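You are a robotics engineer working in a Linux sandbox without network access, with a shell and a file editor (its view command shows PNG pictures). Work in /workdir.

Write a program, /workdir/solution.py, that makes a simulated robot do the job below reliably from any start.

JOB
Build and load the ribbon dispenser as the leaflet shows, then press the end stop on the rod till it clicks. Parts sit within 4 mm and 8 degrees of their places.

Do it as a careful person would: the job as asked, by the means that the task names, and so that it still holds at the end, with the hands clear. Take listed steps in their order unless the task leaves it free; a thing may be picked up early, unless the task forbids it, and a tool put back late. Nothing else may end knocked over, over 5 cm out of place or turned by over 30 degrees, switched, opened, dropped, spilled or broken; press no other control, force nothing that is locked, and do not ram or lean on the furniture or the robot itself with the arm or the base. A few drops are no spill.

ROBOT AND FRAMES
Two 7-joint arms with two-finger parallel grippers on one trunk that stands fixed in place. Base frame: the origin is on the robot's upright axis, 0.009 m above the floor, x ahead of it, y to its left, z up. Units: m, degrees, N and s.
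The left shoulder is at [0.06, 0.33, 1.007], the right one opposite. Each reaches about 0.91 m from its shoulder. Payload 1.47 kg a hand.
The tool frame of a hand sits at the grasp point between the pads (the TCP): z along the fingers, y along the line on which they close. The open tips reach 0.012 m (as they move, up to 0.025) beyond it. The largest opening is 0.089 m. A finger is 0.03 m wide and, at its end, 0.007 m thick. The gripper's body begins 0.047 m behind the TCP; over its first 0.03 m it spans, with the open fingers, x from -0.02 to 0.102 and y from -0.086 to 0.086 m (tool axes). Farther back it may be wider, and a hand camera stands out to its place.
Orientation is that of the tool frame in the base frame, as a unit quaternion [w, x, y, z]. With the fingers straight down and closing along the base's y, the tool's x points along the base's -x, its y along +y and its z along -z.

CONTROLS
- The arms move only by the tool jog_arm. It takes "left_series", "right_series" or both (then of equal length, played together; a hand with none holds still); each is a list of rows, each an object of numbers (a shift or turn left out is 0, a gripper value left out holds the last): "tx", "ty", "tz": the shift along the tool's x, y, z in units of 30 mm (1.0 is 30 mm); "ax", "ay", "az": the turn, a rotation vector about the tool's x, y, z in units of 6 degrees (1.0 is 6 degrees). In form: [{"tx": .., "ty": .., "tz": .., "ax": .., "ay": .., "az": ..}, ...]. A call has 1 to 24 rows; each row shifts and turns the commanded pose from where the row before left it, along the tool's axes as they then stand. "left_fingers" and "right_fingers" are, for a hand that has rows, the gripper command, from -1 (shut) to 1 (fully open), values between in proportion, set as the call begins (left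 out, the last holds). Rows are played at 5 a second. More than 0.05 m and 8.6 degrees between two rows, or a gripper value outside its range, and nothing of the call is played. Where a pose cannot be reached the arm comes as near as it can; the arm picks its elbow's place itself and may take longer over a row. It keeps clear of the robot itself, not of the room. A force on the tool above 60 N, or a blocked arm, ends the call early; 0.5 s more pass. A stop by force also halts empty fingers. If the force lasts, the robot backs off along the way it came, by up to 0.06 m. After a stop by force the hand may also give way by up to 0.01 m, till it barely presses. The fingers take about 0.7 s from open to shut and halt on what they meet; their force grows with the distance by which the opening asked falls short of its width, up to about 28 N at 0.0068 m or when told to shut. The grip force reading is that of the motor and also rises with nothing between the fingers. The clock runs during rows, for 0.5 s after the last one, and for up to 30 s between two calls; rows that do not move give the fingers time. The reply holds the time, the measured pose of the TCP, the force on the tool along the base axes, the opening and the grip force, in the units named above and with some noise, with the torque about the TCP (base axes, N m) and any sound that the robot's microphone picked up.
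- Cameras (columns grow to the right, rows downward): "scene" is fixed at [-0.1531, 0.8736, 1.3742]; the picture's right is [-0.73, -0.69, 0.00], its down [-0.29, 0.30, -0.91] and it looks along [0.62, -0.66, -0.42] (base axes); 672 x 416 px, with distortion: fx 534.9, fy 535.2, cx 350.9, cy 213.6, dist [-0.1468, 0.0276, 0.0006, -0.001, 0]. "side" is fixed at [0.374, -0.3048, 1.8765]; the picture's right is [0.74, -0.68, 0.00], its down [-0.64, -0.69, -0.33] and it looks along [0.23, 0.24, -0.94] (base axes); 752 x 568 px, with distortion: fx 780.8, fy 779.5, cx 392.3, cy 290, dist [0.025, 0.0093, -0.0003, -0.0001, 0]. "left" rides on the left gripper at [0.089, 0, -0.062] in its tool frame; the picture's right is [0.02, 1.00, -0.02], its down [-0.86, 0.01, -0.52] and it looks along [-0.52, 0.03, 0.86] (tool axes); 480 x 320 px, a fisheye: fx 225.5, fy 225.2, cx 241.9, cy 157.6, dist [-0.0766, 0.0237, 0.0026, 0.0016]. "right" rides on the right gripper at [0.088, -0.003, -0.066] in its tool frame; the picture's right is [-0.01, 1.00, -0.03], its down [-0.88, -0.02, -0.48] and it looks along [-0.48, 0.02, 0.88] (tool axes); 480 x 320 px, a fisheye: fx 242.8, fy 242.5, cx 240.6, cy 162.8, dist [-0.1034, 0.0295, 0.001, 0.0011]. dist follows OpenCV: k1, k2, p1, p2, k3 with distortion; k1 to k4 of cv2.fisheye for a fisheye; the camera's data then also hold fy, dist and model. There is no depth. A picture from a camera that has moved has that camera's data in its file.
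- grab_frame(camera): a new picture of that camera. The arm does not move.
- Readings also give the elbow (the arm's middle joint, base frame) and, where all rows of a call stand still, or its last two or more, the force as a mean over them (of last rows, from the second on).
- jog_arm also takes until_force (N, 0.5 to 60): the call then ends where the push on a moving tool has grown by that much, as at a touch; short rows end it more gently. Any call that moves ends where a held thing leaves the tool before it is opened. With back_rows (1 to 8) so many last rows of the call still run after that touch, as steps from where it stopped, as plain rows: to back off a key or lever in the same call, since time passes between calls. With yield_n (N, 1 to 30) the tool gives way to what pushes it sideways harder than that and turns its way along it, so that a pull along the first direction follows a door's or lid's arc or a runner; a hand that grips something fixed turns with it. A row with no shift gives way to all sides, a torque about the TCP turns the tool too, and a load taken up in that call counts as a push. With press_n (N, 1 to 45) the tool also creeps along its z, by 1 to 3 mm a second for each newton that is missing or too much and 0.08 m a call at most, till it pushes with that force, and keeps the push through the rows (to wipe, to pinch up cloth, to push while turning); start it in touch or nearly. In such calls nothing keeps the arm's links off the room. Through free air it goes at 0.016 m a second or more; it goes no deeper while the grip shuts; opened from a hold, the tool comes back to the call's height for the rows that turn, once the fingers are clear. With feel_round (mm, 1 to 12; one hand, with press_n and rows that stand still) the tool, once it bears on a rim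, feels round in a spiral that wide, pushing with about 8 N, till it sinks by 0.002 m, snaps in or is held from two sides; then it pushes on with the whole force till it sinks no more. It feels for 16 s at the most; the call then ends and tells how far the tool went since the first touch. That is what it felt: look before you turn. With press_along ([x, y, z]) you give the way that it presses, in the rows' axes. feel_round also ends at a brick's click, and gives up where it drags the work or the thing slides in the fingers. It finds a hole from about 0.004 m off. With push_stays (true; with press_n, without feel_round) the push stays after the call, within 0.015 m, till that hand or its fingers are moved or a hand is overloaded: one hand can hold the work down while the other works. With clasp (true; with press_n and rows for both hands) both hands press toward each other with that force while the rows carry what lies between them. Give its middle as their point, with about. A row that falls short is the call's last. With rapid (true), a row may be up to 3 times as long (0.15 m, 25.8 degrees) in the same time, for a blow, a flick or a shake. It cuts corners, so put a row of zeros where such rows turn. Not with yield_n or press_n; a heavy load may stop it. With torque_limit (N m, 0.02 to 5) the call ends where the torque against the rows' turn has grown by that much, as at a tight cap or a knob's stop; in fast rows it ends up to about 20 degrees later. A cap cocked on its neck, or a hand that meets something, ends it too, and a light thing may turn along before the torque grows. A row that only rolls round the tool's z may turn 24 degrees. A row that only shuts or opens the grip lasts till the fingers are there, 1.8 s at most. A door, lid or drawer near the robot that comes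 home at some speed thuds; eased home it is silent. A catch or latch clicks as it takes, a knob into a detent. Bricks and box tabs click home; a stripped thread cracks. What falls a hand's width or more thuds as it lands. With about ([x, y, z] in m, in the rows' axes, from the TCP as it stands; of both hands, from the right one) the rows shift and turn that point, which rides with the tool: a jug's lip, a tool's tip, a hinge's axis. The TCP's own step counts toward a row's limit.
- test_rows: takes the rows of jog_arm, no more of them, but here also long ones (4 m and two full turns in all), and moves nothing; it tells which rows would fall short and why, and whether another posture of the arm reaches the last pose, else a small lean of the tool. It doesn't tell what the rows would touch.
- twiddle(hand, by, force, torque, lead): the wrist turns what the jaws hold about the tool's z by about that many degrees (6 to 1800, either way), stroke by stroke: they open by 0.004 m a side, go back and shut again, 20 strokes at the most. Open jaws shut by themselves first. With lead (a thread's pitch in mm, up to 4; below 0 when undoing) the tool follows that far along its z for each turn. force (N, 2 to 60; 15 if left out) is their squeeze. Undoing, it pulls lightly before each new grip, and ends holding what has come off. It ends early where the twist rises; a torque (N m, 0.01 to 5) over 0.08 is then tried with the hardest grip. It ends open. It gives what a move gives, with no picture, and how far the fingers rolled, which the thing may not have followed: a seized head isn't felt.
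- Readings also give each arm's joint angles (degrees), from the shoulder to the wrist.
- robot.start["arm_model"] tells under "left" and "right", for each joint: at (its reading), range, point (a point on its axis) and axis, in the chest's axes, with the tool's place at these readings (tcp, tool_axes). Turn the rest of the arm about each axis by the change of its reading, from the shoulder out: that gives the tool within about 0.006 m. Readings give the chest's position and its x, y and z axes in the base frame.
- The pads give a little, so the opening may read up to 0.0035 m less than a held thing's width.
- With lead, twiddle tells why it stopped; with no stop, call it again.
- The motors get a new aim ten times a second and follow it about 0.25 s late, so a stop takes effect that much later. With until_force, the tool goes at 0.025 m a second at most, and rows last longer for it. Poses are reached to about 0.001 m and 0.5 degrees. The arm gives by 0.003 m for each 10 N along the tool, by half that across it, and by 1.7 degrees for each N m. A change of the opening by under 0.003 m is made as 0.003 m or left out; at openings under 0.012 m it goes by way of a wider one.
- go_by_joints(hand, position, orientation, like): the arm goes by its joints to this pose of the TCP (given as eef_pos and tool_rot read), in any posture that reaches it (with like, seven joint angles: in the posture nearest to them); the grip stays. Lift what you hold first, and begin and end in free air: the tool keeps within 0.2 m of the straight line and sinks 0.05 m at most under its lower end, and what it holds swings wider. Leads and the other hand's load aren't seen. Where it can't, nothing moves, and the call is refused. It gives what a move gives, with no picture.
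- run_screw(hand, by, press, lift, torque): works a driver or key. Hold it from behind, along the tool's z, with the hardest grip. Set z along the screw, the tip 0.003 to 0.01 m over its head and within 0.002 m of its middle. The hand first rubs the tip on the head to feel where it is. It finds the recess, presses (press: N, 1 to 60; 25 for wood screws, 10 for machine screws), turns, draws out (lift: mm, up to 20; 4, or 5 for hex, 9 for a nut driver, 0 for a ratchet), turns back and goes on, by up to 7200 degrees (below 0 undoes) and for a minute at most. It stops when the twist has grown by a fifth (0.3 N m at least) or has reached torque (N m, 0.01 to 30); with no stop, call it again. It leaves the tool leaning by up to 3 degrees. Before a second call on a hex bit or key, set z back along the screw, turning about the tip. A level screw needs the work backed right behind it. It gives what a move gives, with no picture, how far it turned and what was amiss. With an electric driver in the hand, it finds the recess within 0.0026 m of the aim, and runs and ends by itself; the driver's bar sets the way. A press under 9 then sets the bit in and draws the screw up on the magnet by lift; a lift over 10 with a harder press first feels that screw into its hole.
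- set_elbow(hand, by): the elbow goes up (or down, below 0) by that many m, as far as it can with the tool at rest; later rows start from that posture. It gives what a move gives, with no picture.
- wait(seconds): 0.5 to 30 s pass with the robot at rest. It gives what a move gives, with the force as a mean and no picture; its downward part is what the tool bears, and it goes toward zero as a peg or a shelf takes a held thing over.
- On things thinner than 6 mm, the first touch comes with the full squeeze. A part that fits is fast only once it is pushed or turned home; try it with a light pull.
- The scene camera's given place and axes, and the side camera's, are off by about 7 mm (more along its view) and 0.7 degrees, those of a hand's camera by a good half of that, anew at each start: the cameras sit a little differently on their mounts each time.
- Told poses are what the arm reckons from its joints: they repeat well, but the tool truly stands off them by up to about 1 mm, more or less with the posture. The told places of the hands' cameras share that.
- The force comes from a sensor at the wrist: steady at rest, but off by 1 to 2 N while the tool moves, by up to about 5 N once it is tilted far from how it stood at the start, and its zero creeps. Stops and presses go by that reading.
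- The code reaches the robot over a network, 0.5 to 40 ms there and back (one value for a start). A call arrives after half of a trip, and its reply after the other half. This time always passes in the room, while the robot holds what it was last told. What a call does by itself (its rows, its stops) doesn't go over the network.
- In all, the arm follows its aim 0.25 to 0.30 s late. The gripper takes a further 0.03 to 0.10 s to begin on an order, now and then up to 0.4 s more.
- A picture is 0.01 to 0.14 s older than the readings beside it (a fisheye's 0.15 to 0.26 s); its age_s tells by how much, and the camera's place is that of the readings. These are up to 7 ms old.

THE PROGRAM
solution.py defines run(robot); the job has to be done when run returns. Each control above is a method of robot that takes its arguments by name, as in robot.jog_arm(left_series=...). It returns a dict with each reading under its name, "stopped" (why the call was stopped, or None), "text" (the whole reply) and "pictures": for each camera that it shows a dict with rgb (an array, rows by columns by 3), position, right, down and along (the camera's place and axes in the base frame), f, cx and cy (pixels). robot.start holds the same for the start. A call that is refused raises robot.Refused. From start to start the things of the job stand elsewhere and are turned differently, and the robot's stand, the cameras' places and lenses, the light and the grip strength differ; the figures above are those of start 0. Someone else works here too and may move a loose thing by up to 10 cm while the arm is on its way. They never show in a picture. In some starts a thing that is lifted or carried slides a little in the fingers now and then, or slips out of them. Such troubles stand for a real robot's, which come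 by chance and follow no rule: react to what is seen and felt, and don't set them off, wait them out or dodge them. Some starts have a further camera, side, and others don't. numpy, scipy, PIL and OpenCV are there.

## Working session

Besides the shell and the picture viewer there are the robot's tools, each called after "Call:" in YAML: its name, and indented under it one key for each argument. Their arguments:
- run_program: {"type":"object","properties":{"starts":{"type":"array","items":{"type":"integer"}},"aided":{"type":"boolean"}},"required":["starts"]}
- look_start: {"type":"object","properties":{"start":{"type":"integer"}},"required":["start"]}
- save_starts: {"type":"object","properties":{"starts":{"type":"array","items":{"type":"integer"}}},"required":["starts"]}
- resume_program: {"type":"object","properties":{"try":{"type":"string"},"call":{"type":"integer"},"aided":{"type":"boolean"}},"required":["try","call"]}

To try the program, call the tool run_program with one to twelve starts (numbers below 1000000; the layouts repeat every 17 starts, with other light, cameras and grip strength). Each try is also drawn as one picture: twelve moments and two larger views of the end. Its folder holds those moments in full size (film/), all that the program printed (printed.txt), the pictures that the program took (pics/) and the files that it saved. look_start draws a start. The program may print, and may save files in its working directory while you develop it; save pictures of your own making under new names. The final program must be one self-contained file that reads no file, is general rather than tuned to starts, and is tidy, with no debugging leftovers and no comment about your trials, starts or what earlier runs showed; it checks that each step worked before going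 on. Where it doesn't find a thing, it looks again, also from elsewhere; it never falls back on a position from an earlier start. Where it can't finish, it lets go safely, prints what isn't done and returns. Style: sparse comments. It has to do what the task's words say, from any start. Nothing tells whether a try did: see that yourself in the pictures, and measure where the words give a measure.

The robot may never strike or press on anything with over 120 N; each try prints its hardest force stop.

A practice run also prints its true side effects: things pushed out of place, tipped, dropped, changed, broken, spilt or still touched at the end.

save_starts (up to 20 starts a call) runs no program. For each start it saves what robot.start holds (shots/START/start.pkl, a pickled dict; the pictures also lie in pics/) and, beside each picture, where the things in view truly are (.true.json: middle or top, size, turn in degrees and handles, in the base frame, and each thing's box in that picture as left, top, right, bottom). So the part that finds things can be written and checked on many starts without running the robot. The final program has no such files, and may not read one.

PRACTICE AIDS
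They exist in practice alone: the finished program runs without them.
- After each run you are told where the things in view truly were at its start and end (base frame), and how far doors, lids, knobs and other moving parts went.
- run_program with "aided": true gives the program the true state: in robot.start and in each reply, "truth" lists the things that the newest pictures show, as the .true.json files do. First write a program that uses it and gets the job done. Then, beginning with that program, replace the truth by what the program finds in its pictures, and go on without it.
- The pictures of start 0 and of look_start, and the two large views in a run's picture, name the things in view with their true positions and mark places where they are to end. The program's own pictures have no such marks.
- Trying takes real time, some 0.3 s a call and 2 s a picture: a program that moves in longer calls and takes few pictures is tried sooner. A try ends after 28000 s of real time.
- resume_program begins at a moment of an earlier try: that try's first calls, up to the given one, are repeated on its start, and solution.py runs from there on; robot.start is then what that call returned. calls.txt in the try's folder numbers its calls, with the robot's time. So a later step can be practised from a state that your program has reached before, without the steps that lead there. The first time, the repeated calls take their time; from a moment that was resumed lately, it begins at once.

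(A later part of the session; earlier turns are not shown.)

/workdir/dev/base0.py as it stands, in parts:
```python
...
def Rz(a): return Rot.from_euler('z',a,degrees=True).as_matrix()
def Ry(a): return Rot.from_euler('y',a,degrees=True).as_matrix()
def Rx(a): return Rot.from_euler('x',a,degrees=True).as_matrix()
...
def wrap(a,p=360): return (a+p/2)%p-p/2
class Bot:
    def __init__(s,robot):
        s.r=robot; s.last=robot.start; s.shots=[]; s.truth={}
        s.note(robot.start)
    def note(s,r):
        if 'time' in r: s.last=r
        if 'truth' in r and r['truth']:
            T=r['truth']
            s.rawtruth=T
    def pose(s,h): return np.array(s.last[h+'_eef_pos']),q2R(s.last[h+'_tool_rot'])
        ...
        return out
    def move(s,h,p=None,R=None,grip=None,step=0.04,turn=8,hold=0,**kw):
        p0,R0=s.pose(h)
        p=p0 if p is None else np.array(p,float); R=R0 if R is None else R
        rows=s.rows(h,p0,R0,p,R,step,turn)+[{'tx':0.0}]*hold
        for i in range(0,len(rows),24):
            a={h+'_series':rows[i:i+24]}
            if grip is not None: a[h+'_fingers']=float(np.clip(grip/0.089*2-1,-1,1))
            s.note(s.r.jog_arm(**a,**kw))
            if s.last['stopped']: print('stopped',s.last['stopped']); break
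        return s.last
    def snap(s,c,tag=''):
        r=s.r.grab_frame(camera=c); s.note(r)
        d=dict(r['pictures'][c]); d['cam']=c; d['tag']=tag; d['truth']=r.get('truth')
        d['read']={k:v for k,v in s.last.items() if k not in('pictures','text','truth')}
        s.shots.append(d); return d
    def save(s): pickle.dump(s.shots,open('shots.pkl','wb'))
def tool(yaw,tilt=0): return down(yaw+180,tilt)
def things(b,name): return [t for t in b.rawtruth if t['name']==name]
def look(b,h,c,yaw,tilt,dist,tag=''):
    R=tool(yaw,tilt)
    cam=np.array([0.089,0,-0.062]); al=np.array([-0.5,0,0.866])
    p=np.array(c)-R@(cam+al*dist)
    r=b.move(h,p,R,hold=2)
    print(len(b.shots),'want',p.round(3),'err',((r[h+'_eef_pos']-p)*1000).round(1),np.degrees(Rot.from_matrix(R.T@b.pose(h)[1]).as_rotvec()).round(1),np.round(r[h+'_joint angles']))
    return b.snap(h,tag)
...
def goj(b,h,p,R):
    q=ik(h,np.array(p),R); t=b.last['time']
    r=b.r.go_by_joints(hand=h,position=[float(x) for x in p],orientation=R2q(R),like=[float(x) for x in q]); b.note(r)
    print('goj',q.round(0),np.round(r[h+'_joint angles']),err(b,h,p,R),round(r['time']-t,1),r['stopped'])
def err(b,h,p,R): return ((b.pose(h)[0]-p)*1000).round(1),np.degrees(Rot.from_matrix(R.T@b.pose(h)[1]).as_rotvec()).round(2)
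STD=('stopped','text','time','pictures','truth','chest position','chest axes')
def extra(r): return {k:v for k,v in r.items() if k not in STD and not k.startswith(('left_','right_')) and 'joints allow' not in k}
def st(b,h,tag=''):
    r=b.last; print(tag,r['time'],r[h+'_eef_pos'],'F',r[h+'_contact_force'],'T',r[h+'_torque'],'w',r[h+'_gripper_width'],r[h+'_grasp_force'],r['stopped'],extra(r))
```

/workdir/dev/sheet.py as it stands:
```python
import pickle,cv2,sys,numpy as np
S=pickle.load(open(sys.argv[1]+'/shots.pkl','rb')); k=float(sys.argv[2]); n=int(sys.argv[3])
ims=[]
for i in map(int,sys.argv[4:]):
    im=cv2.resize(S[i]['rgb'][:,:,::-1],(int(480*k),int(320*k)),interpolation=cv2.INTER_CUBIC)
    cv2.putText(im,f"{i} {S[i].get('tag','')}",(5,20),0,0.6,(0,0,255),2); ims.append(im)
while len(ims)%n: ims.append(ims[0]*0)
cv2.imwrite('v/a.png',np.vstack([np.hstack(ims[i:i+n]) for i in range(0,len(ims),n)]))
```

View /workdir/v/a.png

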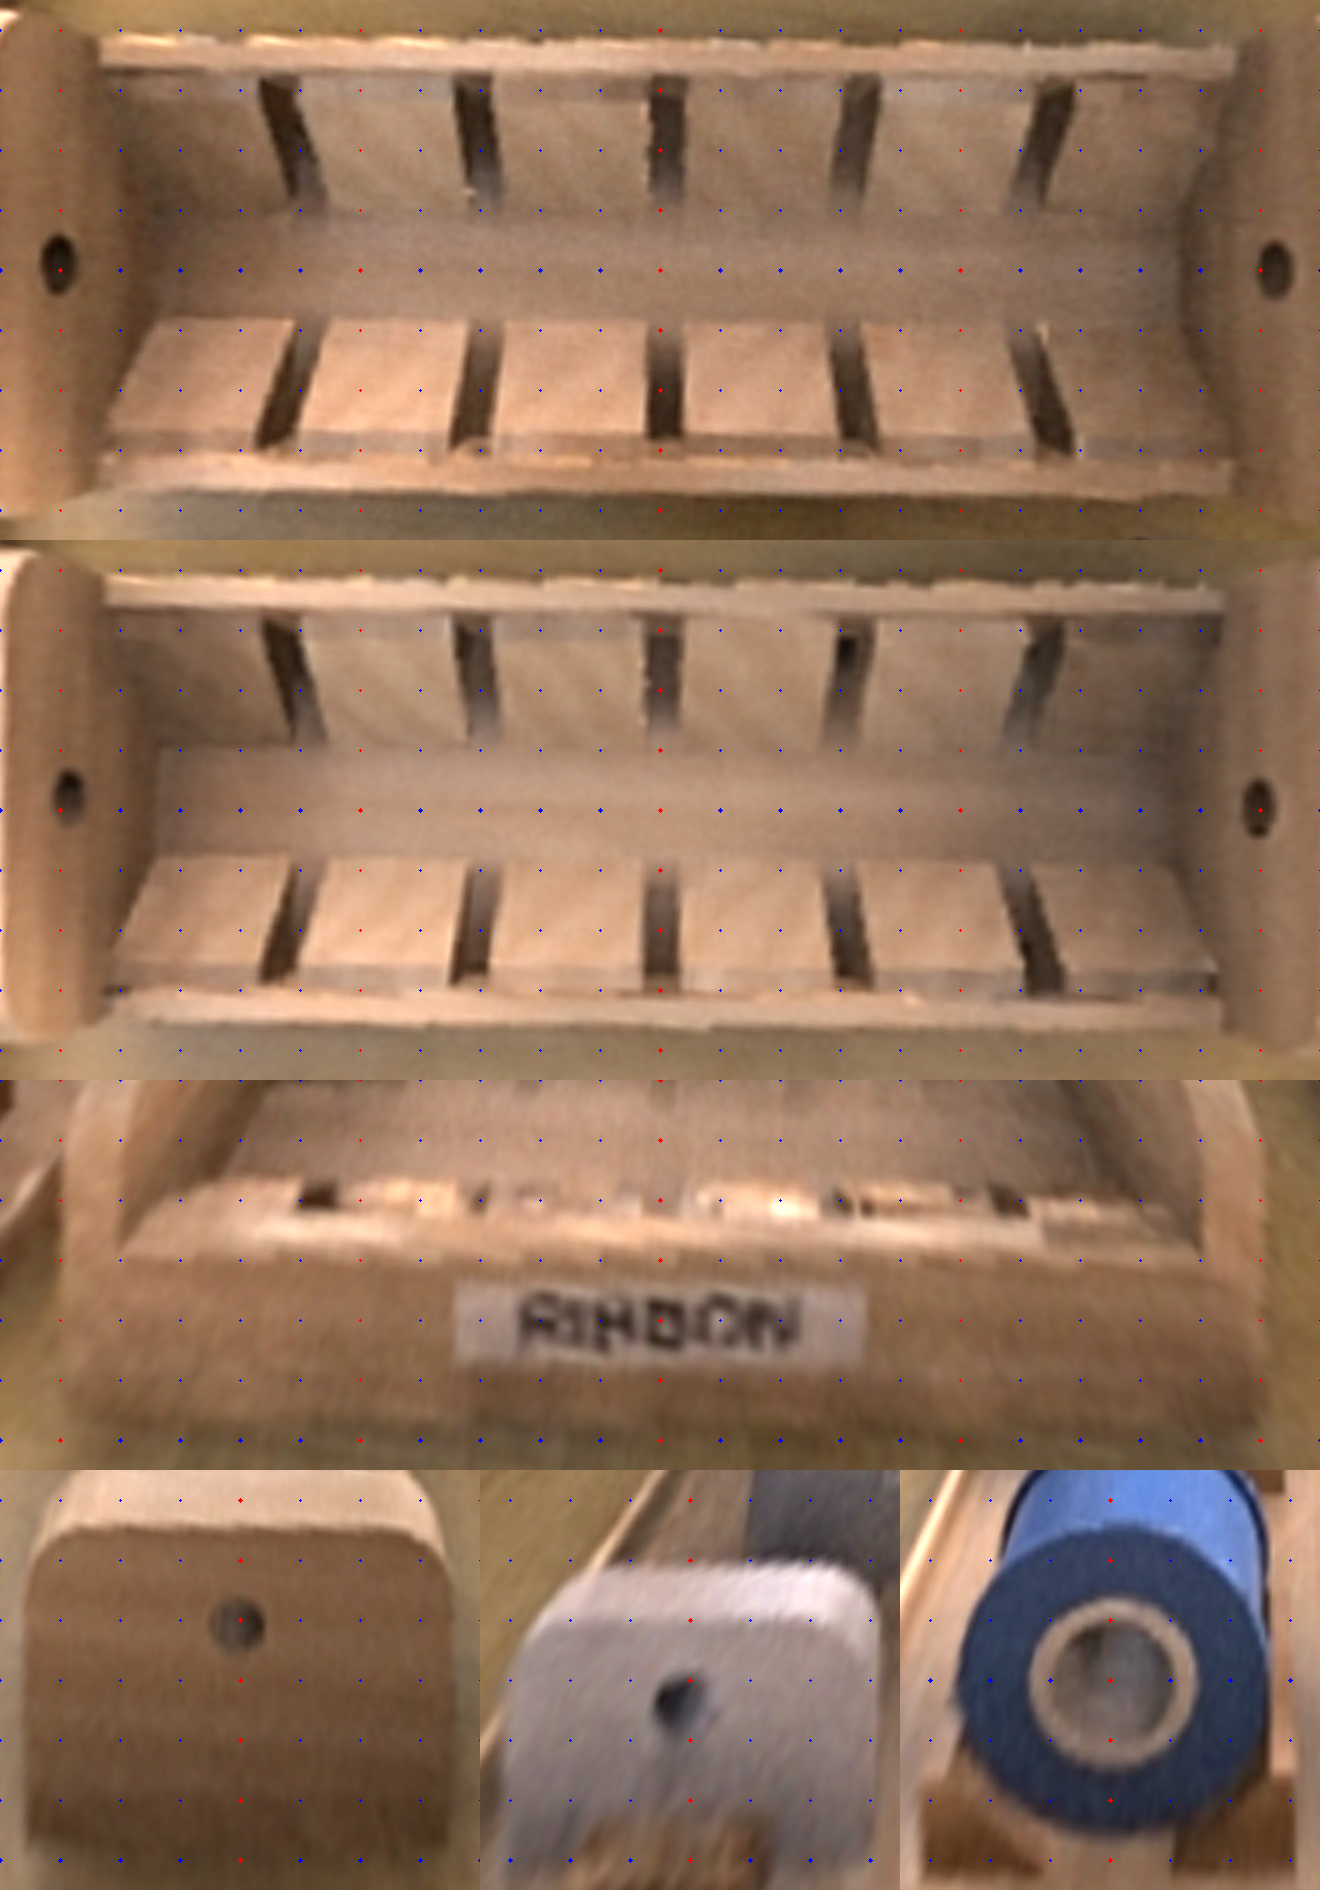

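```bash
cd /workdir
python3 - <<'E'
s=open('dev/base0.py').read()
a=s.index("    def move(s"); b=s.index("    def snap(s")
s=s[:a]+'''    def move(s,h,p=None,R=None,grip=None,step=0.04,turn=8,hold=0,**kw):
        p0,R0=s.cmd[h]
        p=p0 if p is None else np.array(p,float); R=R0 if R is None else R
        rows=s.rows(h,p0,R0,p,R,step,turn)+[{'tx':0.0}]*hold
        s.cmd[h]=p,R
        for i in range(0,len(rows),24):
            a={h+'_series':rows[i:i+24]}
            if grip is not None: a[h+'_fingers']=float(np.clip(grip/0.089*2-1,-1,1))
            s.note(s.r.jog_arm(**a,**kw))
            if s.last['stopped']:
                d=(p-p0)/(np.linalg.norm(p-p0)+1e-9); s.cmd[h]=p0+d*(d@(s.pose(h)[0]-p0)),R
                break
        if 'press_n' in kw or 'yield_n' in kw: s.cmd[h]=s.pose(h)
        return s.last
'''+s[b:]
s=s.replace("        s.note(robot.start)\n","        s.note(robot.start); s.cmd={h:s.pose(h) for h in ('left','right')}\n")
s=s.replace("; b.note(r)\n    print('goj',q.round(0),np.round(r[h+'_joint angles']),err(b,h,p,R),round(r['time']-t,1),r['stopped'])","; b.note(r); b.cmd[h]=np.array(p),R")
s=s.replace("not k.startswith(('left_','right_'))","not k.startswith(('left_','right_','stopped'))").replace("r['stopped'],extra(r))","(r['stopped'] or '').replace('the force on the tool changed by as much as was asked; the commanded pose now lies on the row\\'s line, as far along as the tool got','UF'),extra(r) or '')")
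open('dev/base0.py','w').write(s)
E
cat > dev/p1.py <<'E'
def run(robot):
    b=Bot(robot); T0=b.rawtruth
    t=things(b,'dispenser base')[0]; zt=t['foot_top_z'][0]; c=np.array([*t['centre'][:2],zt]); B=Rz(t['yaw']); Z=np.array([0,0,1.])
    divs=sorted(things(b,'divider'),key=lambda t:-t['centre'][1])
    h='right'
    try:
        for k,(d,off) in enumerate(zip(divs,((0,0),(0.001,0),(0.002,0),(0,0.002),(-0.001,-0.003)))):
            R=tool(d['yaw']-90,30); g=np.array([-0.012,0,0.053]); o=np.array([*d['centre'][:2],d['foot_top_z'][0]])
            p=o+Rz(d['yaw']-90)@g
            goj(b,h,p+0.06*Z,R); b.move(h,grip=0.016,hold=2); b.snap(h,'pre')
            b.move(h,p,until_force=5); st(b,h,'down')
            b.move(h,grip=0,hold=1); st(b,h,'grip')
            b.move(h,p+0.07*Z); 
            R=tool(t['yaw']+90,30); p=c+B@[(k-2)*0.031+off[0],off[1],0.014]+Rz(t['yaw']+90)@g
            b.move(h,p+0.06*Z,R); b.move(h,p+0.025*Z,hold=1); b.snap(h,'hover'); print(off,err(b,h,p,R))
            b.move(h,p-0.004*Z,step=0.002,until_force=4); st(b,h,'touch'); print(err(b,h,p,R))
            b.move(h,p-0.008*Z,step=0.002,until_force=15); st(b,h,'push'); print(err(b,h,p,R))
            b.snap(h,'in')
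            b.move(h,grip=0.016,hold=1); st(b,h,'open')
            b.move(h,p+0.06*Z); b.snap(h,'after')
            print([(x['centre'],x['yaw'],x['tilt']) for x in b.rawtruth if x['name'] in('divider','dispenser base') and x['centre'][1]>-0.15])
    finally: b.save()
E
cat dev/base0.py dev/p1.py > solution.py
```

```text
(no output)
```

Call:
run_program:
  starts: [14]
  aided: true

```text
start 14: the program ran to its end; ended at 98 s after 75 calls; force stops 0; side effects: none; picture: runs/006_start14/film.png
truly, at the start (base frame, m): dispenser base middle [0.687, -0.045, 0.75], turned -91.0 degrees; blue ribbon reel middle [0.672, 0.118, 0.754], turned 179.0 degrees; orange ribbon reel middle [0.682, 0.224, 0.753], turned -76.0 degrees; yellow ribbon reel middle [0.788, 0.213, 0.754], turned -84.0 degrees; purple ribbon reel middle [0.783, 0.161, 0.754], turned 179.0 degrees; red ribbon reel middle [0.778, 0.108, 0.753], turned -119.0 degrees; green ribbon reel middle [0.677, 0.171, 0.754], turned 179.0 degrees; divider middle [0.67, -0.247, 0.748], turned 91.0 degrees; divider middle [0.649, -0.28, 0.748], turned 105.0 degrees; divider middle [0.671, -0.319, 0.748], turned 77.0 degrees; divider middle [0.669, -0.395, 0.748], turned 88.0 degrees; divider middle [0.674, -0.424, 0.748], turned 91.0 degrees; dispenser rod middle [0.595, -0.338, 0.743], turned -11.0 degrees; end stop middle [0.54, -0.272, 0.74], turned -179.0 degrees; divider tray middle [0.61, -0.337, 0.732], turned -89.0 degrees; note card middle [0.455, 0.838, 0.762], turned -7.0 degrees
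truly, at the end (base frame, m): dispenser base middle [0.687, -0.045, 0.75], turned -91.0 degrees; blue ribbon reel middle [0.672, 0.118, 0.754], turned 179.0 degrees; orange ribbon reel middle [0.682, 0.224, 0.753], turned -76.0 degrees; yellow ribbon reel middle [0.788, 0.213, 0.754], turned -84.0 degrees; purple ribbon reel middle [0.783, 0.161, 0.754], turned 179.0 degrees; red ribbon reel middle [0.778, 0.108, 0.753], turned -119.0 degrees; green ribbon reel middle [0.677, 0.171, 0.754], turned 179.0 degrees; divider middle [0.689, 0.017, 0.755], turned 89.0 degrees; divider middle [0.632, -0.286, 0.748], turned 110.0 degrees; divider middle [0.687, -0.027, 0.753], turned 41.0 degrees; divider middle [0.695, -0.075, 0.765], turned 86.0 degrees; divider middle [0.678, -0.106, 0.765], turned 93.0 degrees; dispenser rod middle [0.595, -0.337, 0.743], turned -178.0 degrees; end stop middle [0.541, -0.271, 0.74], turned 1.0 degrees; divider tray middle [0.61, -0.337, 0.732], turned -89.0 degrees; dispenser leaflet middle [0.91, -0.24, 0.855], turned -102.0 degrees
, 0.2] T [0.01, 0.04, 0.0] w 0.016 0.0  
grip 48.6 [0.6592, -0.3164, 0.7803] F [0.3, -0.1, 0.4] T [0.0, 0.05, -0.01] w 0.0059 27.7  
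(0.002, 0) (array([ 0. ,  0.2, 24.6]), array([-0.1 , -0.2 ,  0.04]))
touch 54.8 [0.6754, -0.0463, 0.8035] F [0.1, 0.1, 0.5] T [-0.02, 0.03, -0.01] w 0.0056 27.7 stopped in row 9 (right hand): UF 
(array([ 0.4,  0.5, 14.5]), array([-0.02,  0.02,  0.18]))
push 56.8 [0.6754, -0.0462, 0.8033] F [0.4, 0.2, 0.7] T [-0.02, -0.02, -0.02] w 0.0059 27.1 stopped in row 7 (right hand): UF 
(array([ 0.4,  0.6, 14.3]), array([0.1 , 0.38, 0.21]))
open 58.0 [0.6744, -0.0467, 0.8035] F [0.3, 0.0, 0.1] T [0.0, 0.05, -0.01] w 0.016 0.1  
[([0.687, -0.045, 0.75], -91.0, 0), ([0.689, 0.017, 0.755], 89.0, 0), ([0.687, -0.027, 0.753], 16.0, 90)]
down 65.2 [0.6569, -0.3943, 0.7799] F [0.2, 0.1, 0.2] T [-0.01, 0.03, -0.02] w 0.016 0.1  
grip 66.3 [0.6569, -0.3943, 0.7799] F [0.2, 0.0, 0.2] T [0.01, 0.03, 0.0] w 0.0059 27.3  
(0, 0.002) (array([ 0. ,  0.6, 24.8]), array([-0.15,  0.02, -0.21]))
touch 74.0 [0.6771, -0.0751, 0.8059] F [0.2, 0.1, 0.5] T [0.03, 0.01, 0.01] w 0.0056 27.0 stopped in row 7 (right hand): UF 
(array([ 0.6,  0.7, 16.9]), array([-0.15,  0.02, -0.21]))
push 76.1 [0.6778, -0.0751, 0.8055] F [-0.3, 0.0, 1.2] T [-0.01, -0.01, -0.02] w 0.0056 28.3 stopped in row 8 (right hand): UF 
(array([ 1.3,  0.7, 16.5]), array([-0.09,  0.74,  0.04]))
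open 77.3 [0.6766, -0.076, 0.8052] F [0.1, -0.2, -0.1] T [0.03, 0.01, 0.01] w 0.016 0.0  
[([0.687, -0.045, 0.75], -91.0, 0), ([0.689, 0.017, 0.755], 89.0, 0), ([0.687, -0.027, 0.753], 54.0, 90), ([0.695, -0.075, 0.765], 86.0, 25)]
down 84.5 [0.6619, -0.4246, 0.7798] F [0.0, -0.1, 0.2] T [0.02, 0.01, -0.01] w 0.016 0.1  
grip 85.7 [0.6619, -0.4246, 0.7798] F [0.2, -0.3, 0.3] T [0.02, 0.02, 0.0] w 0.0056 27.3  
(-0.001, -0.003) (array([ 0.1,  0.3, 25.1]), array([ 0.04,  0.02, -0.04]))
touch 93.4 [0.6717, -0.1053, 0.81] F [0.1, -0.1, 0.3] T [0.0, 0.04, -0.01] w 0.0056 27.7 stopped in row 6 (right hand): UF 
(array([ 0.8,  0.4, 21. ]), array([ 0.04, -0.09, -0.04]))
push 95.4 [0.6725, -0.1052, 0.809] F [0.2, 0.0, 0.4] T [0.03, -0.01, 0.01] w 0.0059 27.1 stopped in row 8 (right hand): UF 
(array([ 1.6,  0.5, 20. ]), array([0.27, 0.38, 0.02]))
open 96.6 [0.6716, -0.1056, 0.8091] F [0.2, -0.1, 0.0] T [0.02, 0.03, 0.0] w 0.016 0.1  
[([0.687, -0.045, 0.75], -91.0, 0), ([0.689, 0.017, 0.755], 89.0, 0), ([0.687, -0.027, 0.753], 41.0, 90), ([0.695, -0.075, 0.765], 86.0, 25), ([0.678, -0.106, 0.765], 93.0, 25)]
```

```bash
cd /workdir; head -36 runs/006_start14/printed.txt | sed 's/array//g'; python3 dev/sheet.py runs/006_start14 1.2 3 1 2 3 9 17 19
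```

```text
down 8.8 [0.6581, -0.2467, 0.7798] F [0.2, 0.1, 0.0] T [-0.01, 0.03, -0.02] w 0.0157 0.1  
grip 9.9 [0.6581, -0.2466, 0.7797] F [0.2, 0.1, -0.2] T [-0.02, 0.03, -0.02] w 0.0056 27.2  
(0, 0) (([ 0. ,  0. , 24.7]), ([ 0.15, -0.2 , -0.01]))
touch 17.9 [0.6769, 0.0175, 0.8033] F [0.2, 0.1, 0.7] T [-0.01, -0.01, 0.0] w 0.0056 27.5 stopped in row 9 (right hand): UF 
(([ 0.8,  0.3, 14.3]), ([ 0.15, -0.09, -0.01]))
push 19.8 [0.677, 0.0176, 0.8034] F [0.2, 0.1, 1.0] T [0.01, -0.03, 0.0] w 0.0056 27.6 stopped in row 7 (right hand): UF 
(([ 0.9,  0.4, 14.4]), ([ 0.15, -0.09, -0.01]))
open 21.0 [0.6763, 0.0171, 0.8028] F [0.1, -0.1, 0.0] T [0.01, 0.01, 0.0] w 0.016 0.1  
[([0.687, -0.045, 0.75], -91.0, 0), ([0.689, 0.017, 0.755], 89.0, 0)]
down 28.2 [0.6375, -0.2825, 0.7804] F [0.0, 0.1, -0.2] T [-0.02, 0.0, -0.01] w 0.016 0.0  
grip 29.4 [0.6373, -0.2825, 0.7802] F [0.2, 0.2, 0.1] T [-0.02, 0.03, -0.01] w 0.0059 27.6  
(0.001, 0) (([ 1. ,  0.1, 25.2]), ([0.09, 0.13, 0.21]))
touch 37.0 [0.6754, -0.014, 0.7853] F [0.5, 0.0, 0.0] T [0.01, 0.06, -0.01] w 0.0 23.1  
(([-0.1,  0.8, -3.7]), ([0.09, 0.13, 0.21]))
push 38.2 [0.6753, -0.0139, 0.7809] F [0.4, 0.0, 0.1] T [-0.01, 0.06, -0.01] w 0.0 22.4  
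(([-0.2,  0.9, -8.1]), ([0.09, 0.13, 0.21]))
open 39.4 [0.6753, -0.0139, 0.7809] F [0.3, -0.1, 0.1] T [0.02, 0.04, 0.0] w 0.016 0.1  
[([0.687, -0.045, 0.75], -91.0, 0), ([0.689, 0.017, 0.755], 89.0, 0)]
down 47.4 [0.6591, -0.3164, 0.7801] F [0.3, -0.1, 0.2] T [0.01, 0.04, 0.0] w 0.016 0.0  
grip 48.6 [0.6592, -0.3164, 0.7803] F [0.3, -0.1, 0.4] T [0.0, 0.05, -0.01] w 0.0059 27.7  
(0.002, 0) (([ 0. ,  0.2, 24.6]), ([-0.1 , -0.2 ,  0.04]))
touch 54.8 [0.6754, -0.0463, 0.8035] F [0.1, 0.1, 0.5] T [-0.02, 0.03, -0.01] w 0.0056 27.7 stopped in row 9 (right hand): UF 
(([ 0.4,  0.5, 14.5]), ([-0.02,  0.02,  0.18]))
push 56.8 [0.6754, -0.0462, 0.8033] F [0.4, 0.2, 0.7] T [-0.02, -0.02, -0.02] w 0.0059 27.1 stopped in row 7 (right hand): UF 
(([ 0.4,  0.6, 14.3]), ([0.1 , 0.38, 0.21]))
open 58.0 [0.6744, -0.0467, 0.8035] F [0.3, 0.0, 0.1] T [0.0, 0.05, -0.01] w 0.016 0.1  
[([0.687, -0.045, 0.75], -91.0, 0), ([0.689, 0.017, 0.755], 89.0, 0), ([0.687, -0.027, 0.753], 16.0, 90)]
down 65.2 [0.6569, -0.3943, 0.7799] F [0.2, 0.1, 0.2] T [-0.01, 0.03, -0.02] w 0.016 0.1  
grip 66.3 [0.6569, -0.3943, 0.7799] F [0.2, 0.0, 0.2] T [0.01, 0.03, 0.0] w 0.0059 27.3  
(0, 0.002) (([ 0. ,  0.6, 24.8]), ([-0.15,  0.02, -0.21]))
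touch 74.0 [0.6771, -0.0751, 0.8059] F [0.2, 0.1, 0.5] T [0.03, 0.01, 0.01] w 0.0056 27.0 stopped in row 7 (right hand): UF 
(([ 0.6,  0.7, 16.9]), ([-0.15,  0.02, -0.21]))
push 76.1 [0.6778, -0.0751, 0.8055] F [-0.3, 0.0, 1.2] T [-0.01, -0.01, -0.02] w 0.0056 28.3 stopped in row 8 (right hand): UF 
(([ 1.3,  0.7, 16.5]), ([-0.09,  0.74,  0.04]))
open 77.3 [0.6766, -0.076, 0.8052] F [0.1, -0.2, -0.1] T [0.03, 0.01, 0.01] w 0.016 0.0  
[([0.687, -0.045, 0.75], -91.0, 0), ([0.689, 0.017, 0.755], 89.0, 0), ([0.687, -0.027, 0.753], 54.0, 90), ([0.695, -0.075, 0.765], 86.0, 25)]
```

View /workdir/v/a.png

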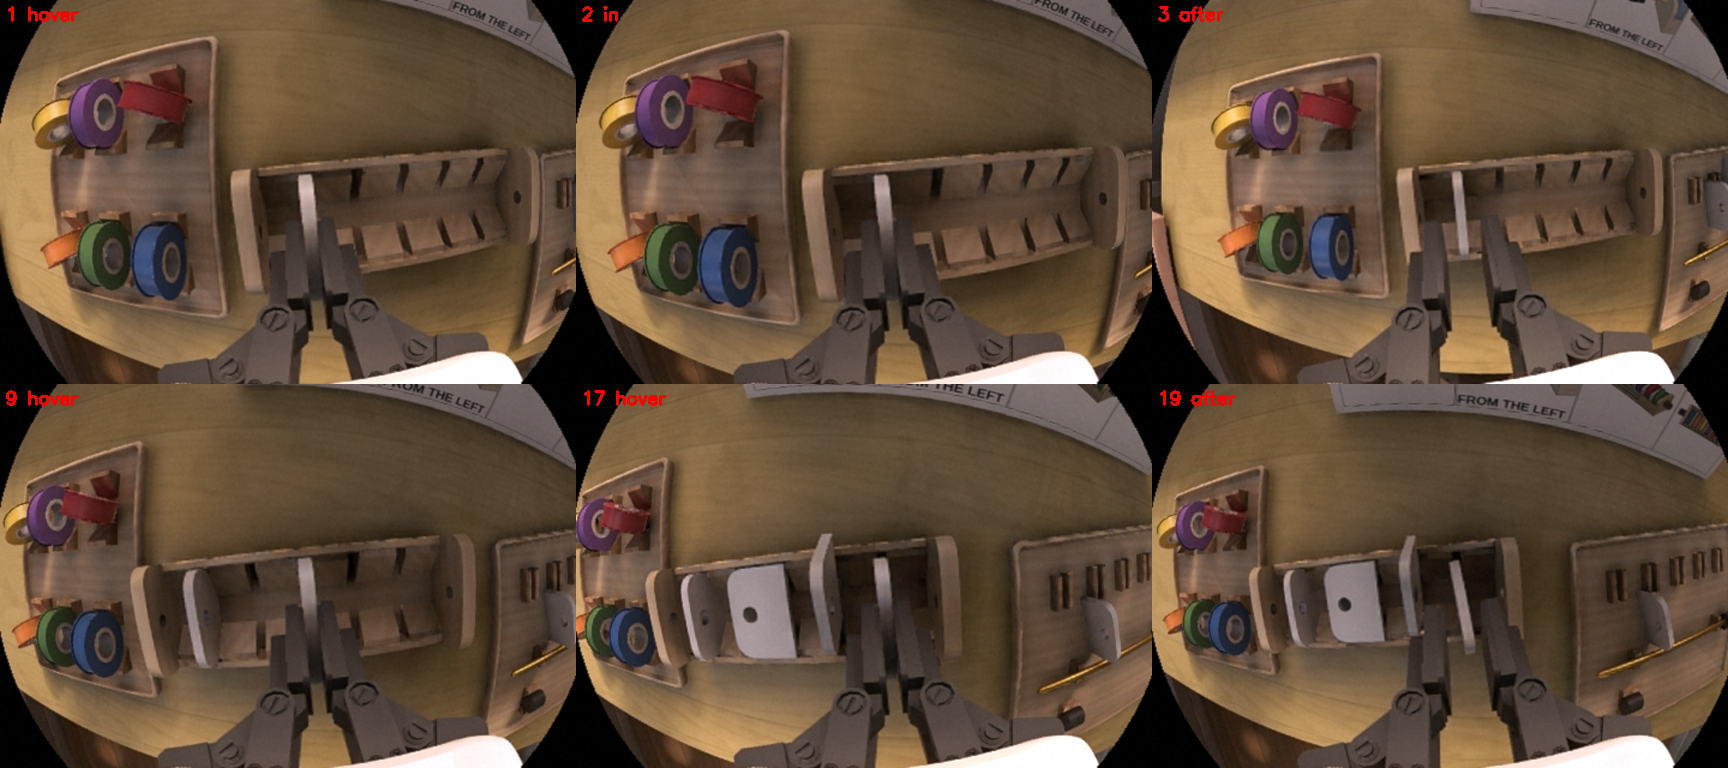

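```bash
cd /workdir
cat > dev/p1.py <<'E'
def path(b,h,poses,grip=None,**kw):
    p0,R0=b.cmd[h]; rows=[]
    for p,R in poses:
        t=R0.T@(p-p0)/0.03; a=np.degrees(Rot.from_matrix(R0.T@R).as_rotvec())/6
        rows.append(dict(zip(('tx','ty','tz','ax','ay','az'),map(float,[*t,*a])))); p0,R0=p,R
    b.note(b.r.jog_arm(**{h+'_series':rows},**kw)); b.cmd[h]=p0,R0
    if b.last['stopped'] or 'press_n' in kw: b.cmd[h]=b.pose(h)
def run(robot):
    b=Bot(robot); rng=np.random.default_rng(0)
    t=things(b,'dispenser base')[0]; zt=t['foot_top_z'][0]; Z=np.array([0,0,1.]); s=t['size'][0]/0.198
    d=sorted(things(b,'divider'),key=lambda t:-t['centre'][1])[0]
    h='right'
    try:
        R=tool(d['yaw']-90,30); g=np.array([-0.012,0,0.053]); o=np.array([*d['centre'][:2],d['foot_top_z'][0]])
        p=o+Rz(d['yaw']-90)@g
        goj(b,h,p+0.06*Z,R); b.move(h,grip=0.016,hold=2)
        b.move(h,p,until_force=5); b.move(h,grip=0,hold=1); st(b,h,'grip')
        b.move(h,p+0.07*Z); b.move(h,np.array(t['centre'])+0.11*Z)
        for k in range(18):
            b.snap(h); t=things(b,'dispenser base')[0]; yaw=wrap(t['yaw']+90,180); B=Rz(yaw); c=np.array([*t['centre'][:2],zt])
            off=rng.uniform(-1.5,1.5); dy=rng.uniform(-1,1); mode=k%3
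            foot=c+B@[0,(k%5-2)*0.031*s+off/1000,0.014*s]
            def at(y,z,roll=0,yw=0,pit=0):
                M=B@Rz(dy+yw)@Rx(-roll)@Ry(pit); return foot+B@[0,y/1000,z/1000]+M@g,M@tool(0,30)
            def now():
                p,R=b.pose(h); return ((p-R@tool(0,30).T@g-foot)@B*1000).round(1).tolist()
            log=[]
            goj(b,h,*at(0,45))
            if mode==0:
                b.move(h,*at(0,20)); b.move(h,*at(0,-2),step=0.002,until_force=3); log.append(now())
                b.move(h,hold=2,press_n=8,feel_round=3,press_along=[float(x) for x in at(0,0)[1].T@-Z]); log.append(now()); log.append((b.last['stopped'],extra(b.last)))
            elif mode==1:
                b.move(h,*at(-2.5,20,10)); b.move(h,*at(-2.5,10,10),step=0.002,until_force=3); log.append(now()); z=now()[2]
                path(b,h,[at(-2.5+4.5*u,z-0.5-1.5*u,10) for u in np.linspace(0,1,6)]); log+=[now(),b.last[h+'_contact_force']]
                path(b,h,[at(2,z-2-1.5*u,10-10*u) for u in np.linspace(0,1,5)]); log+=[now(),b.last[h+'_contact_force']]
                b.move(h,*at(2,-4),step=0.002,until_force=8); log.append(now())
            else:
                b.move(h,*at(0,20)); b.move(h,*at(0,-2),step=0.002,until_force=3); log.append(now()); z=now()[2]
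                path(b,h,[at(2.5*np.sin(u*4*np.pi),z-0.8-1.2*u,0,1.5*np.sin(u*2*np.pi)) for u in np.linspace(0,1,24)]); log+=[now(),b.last[h+'_contact_force']]
                b.move(h,*at(0,-4),step=0.002,until_force=8); log.append(now())
            print(mode,round(off,1),round(dy,1),t['centre'][:2],t['yaw'],log,b.last[h+'_gripper_width'],extra(b.last))
            b.move(h,b.cmd[h][0]+0.05*Z,step=0.005)
    finally: b.save()
E
cat dev/base0.py dev/p1.py > solution.py
```

```text
(no output)
```

Call:
run_program:
  starts: [8]
  aided: true

```text
start 8: the program ran to its end; ended at 286 s after 132 calls; force stops 0; side effects: ribbon divider1 is still touched; picture: runs/007_start8/film.png
truly, at the start (base frame, m): dispenser base middle [0.672, -0.05, 0.742], turned 88.0 degrees; blue ribbon reel middle [0.634, 0.224, 0.745], turned 0.0 degrees; orange ribbon reel middle [0.736, 0.219, 0.745], turned -61.0 degrees; green ribbon reel middle [0.632, 0.173, 0.744], turned 76.0 degrees; yellow ribbon reel middle [0.733, 0.168, 0.746], turned -45.0 degrees; red ribbon reel middle [0.637, 0.275, 0.744], turned -74.0 degrees; purple ribbon reel middle [0.738, 0.27, 0.745], turned 1.0 degrees; divider middle [0.688, -0.264, 0.739], turned 85.0 degrees; divider middle [0.705, -0.292, 0.739], turned 85.0 degrees; divider middle [0.701, -0.347, 0.739], turned 85.0 degrees; divider middle [0.68, -0.391, 0.739], turned 71.0 degrees; divider middle [0.693, -0.419, 0.739], turned 85.0 degrees; dispenser rod middle [0.627, -0.328, 0.734], turned -65.0 degrees; end stop middle [0.582, -0.258, 0.731], turned 175.0 degrees; divider tray middle [0.641, -0.329, 0.724], turned -95.0 degrees; powdered card middle [0.554, 0.873, 0.755], turned -12.0 degrees
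truly, at the end (base frame, m): dispenser base middle [0.666, -0.045, 0.742], turned 87.0 degrees; blue ribbon reel middle [0.634, 0.224, 0.745], turned 0.0 degrees; orange ribbon reel middle [0.736, 0.219, 0.745], turned -61.0 degrees; green ribbon reel middle [0.632, 0.173, 0.744], turned 76.0 degrees; yellow ribbon reel middle [0.733, 0.168, 0.746], turned -45.0 degrees; red ribbon reel middle [0.637, 0.275, 0.744], turned -74.0 degrees; purple ribbon reel middle [0.738, 0.27, 0.745], turned 1.0 degrees; divider middle [0.657, -0.043, 0.803], turned 87.0 degrees; divider middle [0.705, -0.292, 0.739], turned 85.0 degrees; divider middle [0.701, -0.347, 0.739], turned 85.0 degrees; divider middle [0.68, -0.391, 0.739], turned 71.0 degrees; divider middle [0.693, -0.419, 0.739], turned 85.0 degrees; dispenser rod middle [0.627, -0.328, 0.734], turned -65.0 degrees; end stop middle [0.582, -0.258, 0.731], turned 175.0 degrees; dispenser leaflet middle [0.943, -0.077, 0.847], turned -90.0 degrees; reel tray middle [0.685, 0.222, 0.725], turned -93.0 degrees
0.0162]})] 0.0056 {'the right tool went since the first touch': [-0.0052, 0.0003, -0.0162]}
1 0.1 0.9 [0.668, -0.048] 88.0 [[-0.0, -3.3, 13.0], [-0.0, 1.4, 11.3], [-0.1, -0.4, 0.2], [0.1, 1.3, 10.1], [-0.1, -0.4, 0.2], [0.4, 1.5, -2.8]] 0.0056 {}
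2 0.9 -1.0 [0.669, -0.046] 89.0 [[-0.1, -0.0, 12.9], [0.0, -0.3, 11.9], [-0.2, -0.7, -0.1], [1.0, 0.2, 11.8]] 0.0056 {}
0 1.1 -0.9 [0.67, -0.045] 88.0 [[0.6, 0.1, 26.7], [0.9, -3.8, 20.5], ('stopped in row 3 (right hand): it sank and bears again, or is held from two sides; the commanded pose is now the measured one', {'the right tool went since the first touch': [-0.001, -0.0043, -0.0062]})] 0.0056 {'the right tool went since the first touch': [-0.001, -0.0043, -0.0062]}
1 0.7 -0.6 [0.667, -0.044] 88.0 [[-0.1, -0.4, 27.3], [1.0, 0.2, 26.8], [-0.2, -1.7, 3.4], [1.1, 0.7, 26.6], [0.0, -1.3, 4.6], [4.4, 2.6, 24.4]] 0.0056 {}
2 1.1 0.1 [0.668, -0.044] 88.0 [[0.2, 0.6, 24.8], [0.1, -1.0, 24.6], [-1.8, -0.2, 4.9], [-0.2, -0.5, 24.6]] 0.0056 {}
0 -0.6 -0.2 [0.669, -0.044] 88.0 [[-0.4, 0.9, 24.1], [-0.3, 0.5, 22.3], (None, {'the right tool went since the first touch': [-0.0005, -0.0002, -0.002]})] 0.0056 {'the right tool went since the first touch': [-0.0005, -0.0002, -0.002]}
1 -1.4 -0.8 [0.668, -0.044] 88.0 [[0.3, -1.9, 21.9], [0.4, -0.2, 21.6], [-0.7, -2.1, 4.3], [0.4, 1.5, 21.5], [-1.2, -1.3, 5.6], [0.2, 2.0, 21.5]] 0.0056 {}
2 0.5 0.3 [0.668, -0.044] 88.0 [[0.6, 0.0, 21.3], [0.6, -1.0, 20.9], [0.6, -0.1, 4.1], [2.0, -0.6, 19.6]] 0.0056 {}
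0 0.3 -0.2 [0.668, -0.044] 88.0 [[0.7, -0.5, 19.8], [1.5, 1.4, 18.9], (None, {'the right tool went since the first touch': [0.0002, 0.002, -0.001]})] 0.0056 {'the right tool went since the first touch': [0.0002, 0.002, -0.001]}
1 1.5 1.0 [0.667, -0.044] 87.0 [[0.4, -2.2, 19.6], [0.8, 0.2, 19.2], [0.8, -1.6, 3.7], [1.1, 2.7, 19.3], [0.6, -0.6, 4.8], [1.0, 2.8, 19.0]] 0.0056 {}
2 0.6 0.3 [0.667, -0.044] 87.0 [[0.5, -0.0, 18.9], [0.5, 0.3, 18.9], [-0.8, 0.0, 4.6], [0.3, 0.5, 18.9]] 0.0056 {}
0 0.6 -0.2 [0.667, -0.044] 88.0 [[0.5, -0.1, 18.7], [1.5, 0.6, 17.9], (None, {'the right tool went since the first touch': [0.0008, 0.0008, -0.0009]})] 0.0056 {'the right tool went since the first touch': [0.0008, 0.0008, -0.0009]}
1 -1.1 0.4 [0.666, -0.045] 87.0 [[1.4, -3.8, 18.2], [1.5, -0.7, 18.2], [0.7, -1.7, 4.1], [1.7, -0.1, 17.9], [1.5, -1.4, 4.1], [1.0, 0.8, 17.9]] 0.0056 {}
2 0.1 -0.4 [0.666, -0.045] 87.0 [[1.0, 0.1, 17.9], [0.7, -0.8, 18.0], [-0.3, 0.0, 4.3], [0.6, -1.0, 18.1]] 0.0056 {}
```

```bash
cd /workdir; head -12 runs/007_start8/printed.txt | cut -c1-330
```

```text
grip 10.2 [0.6761, -0.2631, 0.7724] F [-0.1, 0.3, 0.0] T [-0.03, -0.01, -0.01] w 0.0056 27.8  
0 0.4 -0.5 [0.672, -0.05] 88.0 [[0.4, 1.0, 13.2], [0.3, -2.5, -2.5], ('stopped in row 3 (right hand): it sank and bears again, or is held from two sides; the commanded pose is now the measured one', {'the right tool went since the first touch': [-0.0018, -0.0035, -0.0162]})] 0.0056 {'the right tool went since the first touch': [
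1 -1.4 -1.0 [0.672, -0.052] 88.0 [[0.4, -1.9, 13.6], [0.2, 2.3, 11.9], [-0.1, -0.4, 0.1], [0.1, 3.0, 10.3], [-0.2, 0.0, -0.2], [0.4, 3.0, -2.4]] 0.0056 {}
2 0.9 0.8 [0.672, -0.05] 87.0 [[0.8, 0.9, 13.7], [0.7, -0.7, 13.6], [-0.5, -0.7, 4.4], [0.6, 0.2, 13.8]] 0.0056 {}
0 0.3 0.5 [0.672, -0.05] 87.0 [[0.3, 1.1, 13.6], [-5.3, 0.8, -2.8], ('stopped in row 3 (right hand): it sank and bears again, or is held from two sides; the commanded pose is now the measured one', {'the right tool went since the first touch': [-0.0052, 0.0003, -0.0162]})] 0.0056 {'the right tool went since the first touch': [-0
1 0.1 0.9 [0.668, -0.048] 88.0 [[-0.0, -3.3, 13.0], [-0.0, 1.4, 11.3], [-0.1, -0.4, 0.2], [0.1, 1.3, 10.1], [-0.1, -0.4, 0.2], [0.4, 1.5, -2.8]] 0.0056 {}
2 0.9 -1.0 [0.669, -0.046] 89.0 [[-0.1, -0.0, 12.9], [0.0, -0.3, 11.9], [-0.2, -0.7, -0.1], [1.0, 0.2, 11.8]] 0.0056 {}
0 1.1 -0.9 [0.67, -0.045] 88.0 [[0.6, 0.1, 26.7], [0.9, -3.8, 20.5], ('stopped in row 3 (right hand): it sank and bears again, or is held from two sides; the commanded pose is now the measured one', {'the right tool went since the first touch': [-0.001, -0.0043, -0.0062]})] 0.0056 {'the right tool went since the first touch': [-
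1 0.7 -0.6 [0.667, -0.044] 88.0 [[-0.1, -0.4, 27.3], [1.0, 0.2, 26.8], [-0.2, -1.7, 3.4], [1.1, 0.7, 26.6], [0.0, -1.3, 4.6], [4.4, 2.6, 24.4]] 0.0056 {}
2 1.1 0.1 [0.668, -0.044] 88.0 [[0.2, 0.6, 24.8], [0.1, -1.0, 24.6], [-1.8, -0.2, 4.9], [-0.2, -0.5, 24.6]] 0.0056 {}
0 -0.6 -0.2 [0.669, -0.044] 88.0 [[-0.4, 0.9, 24.1], [-0.3, 0.5, 22.3], (None, {'the right tool went since the first touch': [-0.0005, -0.0002, -0.002]})] 0.0056 {'the right tool went since the first touch': [-0.0005, -0.0002, -0.002]}
1 -1.4 -0.8 [0.668, -0.044] 88.0 [[0.3, -1.9, 21.9], [0.4, -0.2, 21.6], [-0.7, -2.1, 4.3], [0.4, 1.5, 21.5], [-1.2, -1.3, 5.6], [0.2, 2.0, 21.5]] 0.0056 {}
```

```bash
cd /workdir
cat > dev/p1.py <<'E'
def run(robot):
    b=Bot(robot); Z=np.array([0,0,1.]); Y=np.array([0,1.,0]); h='right'
    def tr(*n):
        b.snap('side'); print('  T',[(x['name'][-4:],x['centre'],x['yaw'],x['tilt']) for x in b.rawtruth if x['name'] in ('dispenser base','dispenser rod','end stop')])
    try:
        goj(b,'left',[0.5,0.4,0.95],tool(0,20))
        goj(b,h,[0.55,-0.33,0.95],tool(0,30)); b.snap(h)
        ty=things(b,'divider tray')[0]['yaw']; rod=things(b,'dispenser rod')[0]; e=np.array(things(b,'end stop')[0]['centre'])
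        t=things(b,'dispenser base')[0]; zt=t['foot_top_z'][0]; s=t['size'][0]/0.198; c=np.array([*t['centre'][:2],zt])
        R=tool(t['yaw']+180); c2=np.array([0.6,c[1]+0.01,zt])
        goj(b,h,c+0.1*Z,R); b.move(h,c+0.03*Z,until_force=5); b.move(h,grip=0,hold=1); b.move(h,c+0.06*Z); b.move(h,c2+0.06*Z,tool(90)); b.move(h,c2+0.02*Z,until_force=4); b.move(h,grip=0.089,hold=1); b.move(h,c2+0.12*Z)
        R=tool(ty+180)
        b.move(h,e+0.1*Z,R,grip=0.035); b.move(h,e+0.021*Z,until_force=4); st(b,h,'at stop'); b.move(h,grip=0,hold=1); st(b,h,'grip'); b.move(h,e+0.1*Z); b.snap(h,'stop')
        e2=np.array([0.51,c2[1]+0.03,zt+0.0105]); b.move(h,e2+0.1*Z,tool(90)); b.move(h,e2+0.015*Z,until_force=3); st(b,h,'put'); b.move(h,grip=0.035,hold=1); b.move(h,e2+0.1*Z); b.snap(h); tr()
        L=rod['size'][2]; k=np.array(rod['centre'])+Rz(ty)@[L/2-0.008,0,0]
        b.move(h,k+0.1*Z,R); b.move(h,k+0.018*Z,until_force=4); st(b,h,'at knob'); b.move(h,grip=0,hold=1); st(b,h,'grip'); b.move(h,k+0.06*Z,hold=2); st(b,h,'lift'); b.snap(h,'rod')
        ax=c2+0.0395*s*Z; p=ax+0.018*Z-Y*(0.099*s+L-0.008)
        b.move(h,p-0.01*Y+0.02*Z,tool(90)); b.move(h,p-0.01*Y); tr()
        goj(b,'left',ax+0.12*Z,tool(-45,30)); look(b,'left',ax-0.1*Y,-45,30,0.18)
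        for d in (0.02,0.1,0.18,0.215):
            b.move(h,p+d*Y,step=0.005,until_force=5); st(b,h,f'in {d}'); 
        tr()
        e2=np.array(things(b,'end stop')[0]['centre']); rod=things(b,'dispenser rod')[0]; tip=np.array(rod['centre'])+L/2*Y
        b.move(h,grip=0.035,hold=1); pk=b.cmd[h][0]; b.move(h,pk+0.1*Z-0.15*Y); tr()
        l='left'; R=tool(-90)
        goj(b,l,e2+0.12*Z,R); b.move(l,grip=0.035); b.snap(l); b.move(l,e2+0.018*Z+0.007*Y,until_force=4); b.move(l,grip=0,hold=1); st(b,l,'grip'); b.move(l,e2+0.1*Z)
        q=tip+(0.0115+0.007)*Y+0.018*Z
        b.move(l,q+0.01*Y+0.06*Z); b.move(l,q+0.01*Y); b.snap(l,'before')
        b.move(h,pk+0.05*Z); b.move(h,pk); b.move(h,grip=0,hold=1); tr()
        for f in (3,6,10,15,20,30,40):
            b.move(l,q-0.025*Y,step=0.002,until_force=f); st(b,l,f'push {f}'); st(b,h); tr()
            if extra(b.last): break
        b.move(l,grip=0.035,hold=1); b.move(h,grip=0.035,hold=1)
        for a in (l,h): b.move(a,b.cmd[a][0]+0.1*Z); b.snap(a)
        tr()
    finally: b.save()
E
cat dev/base0.py dev/p1.py > solution.py
```

```text
(no output)
```

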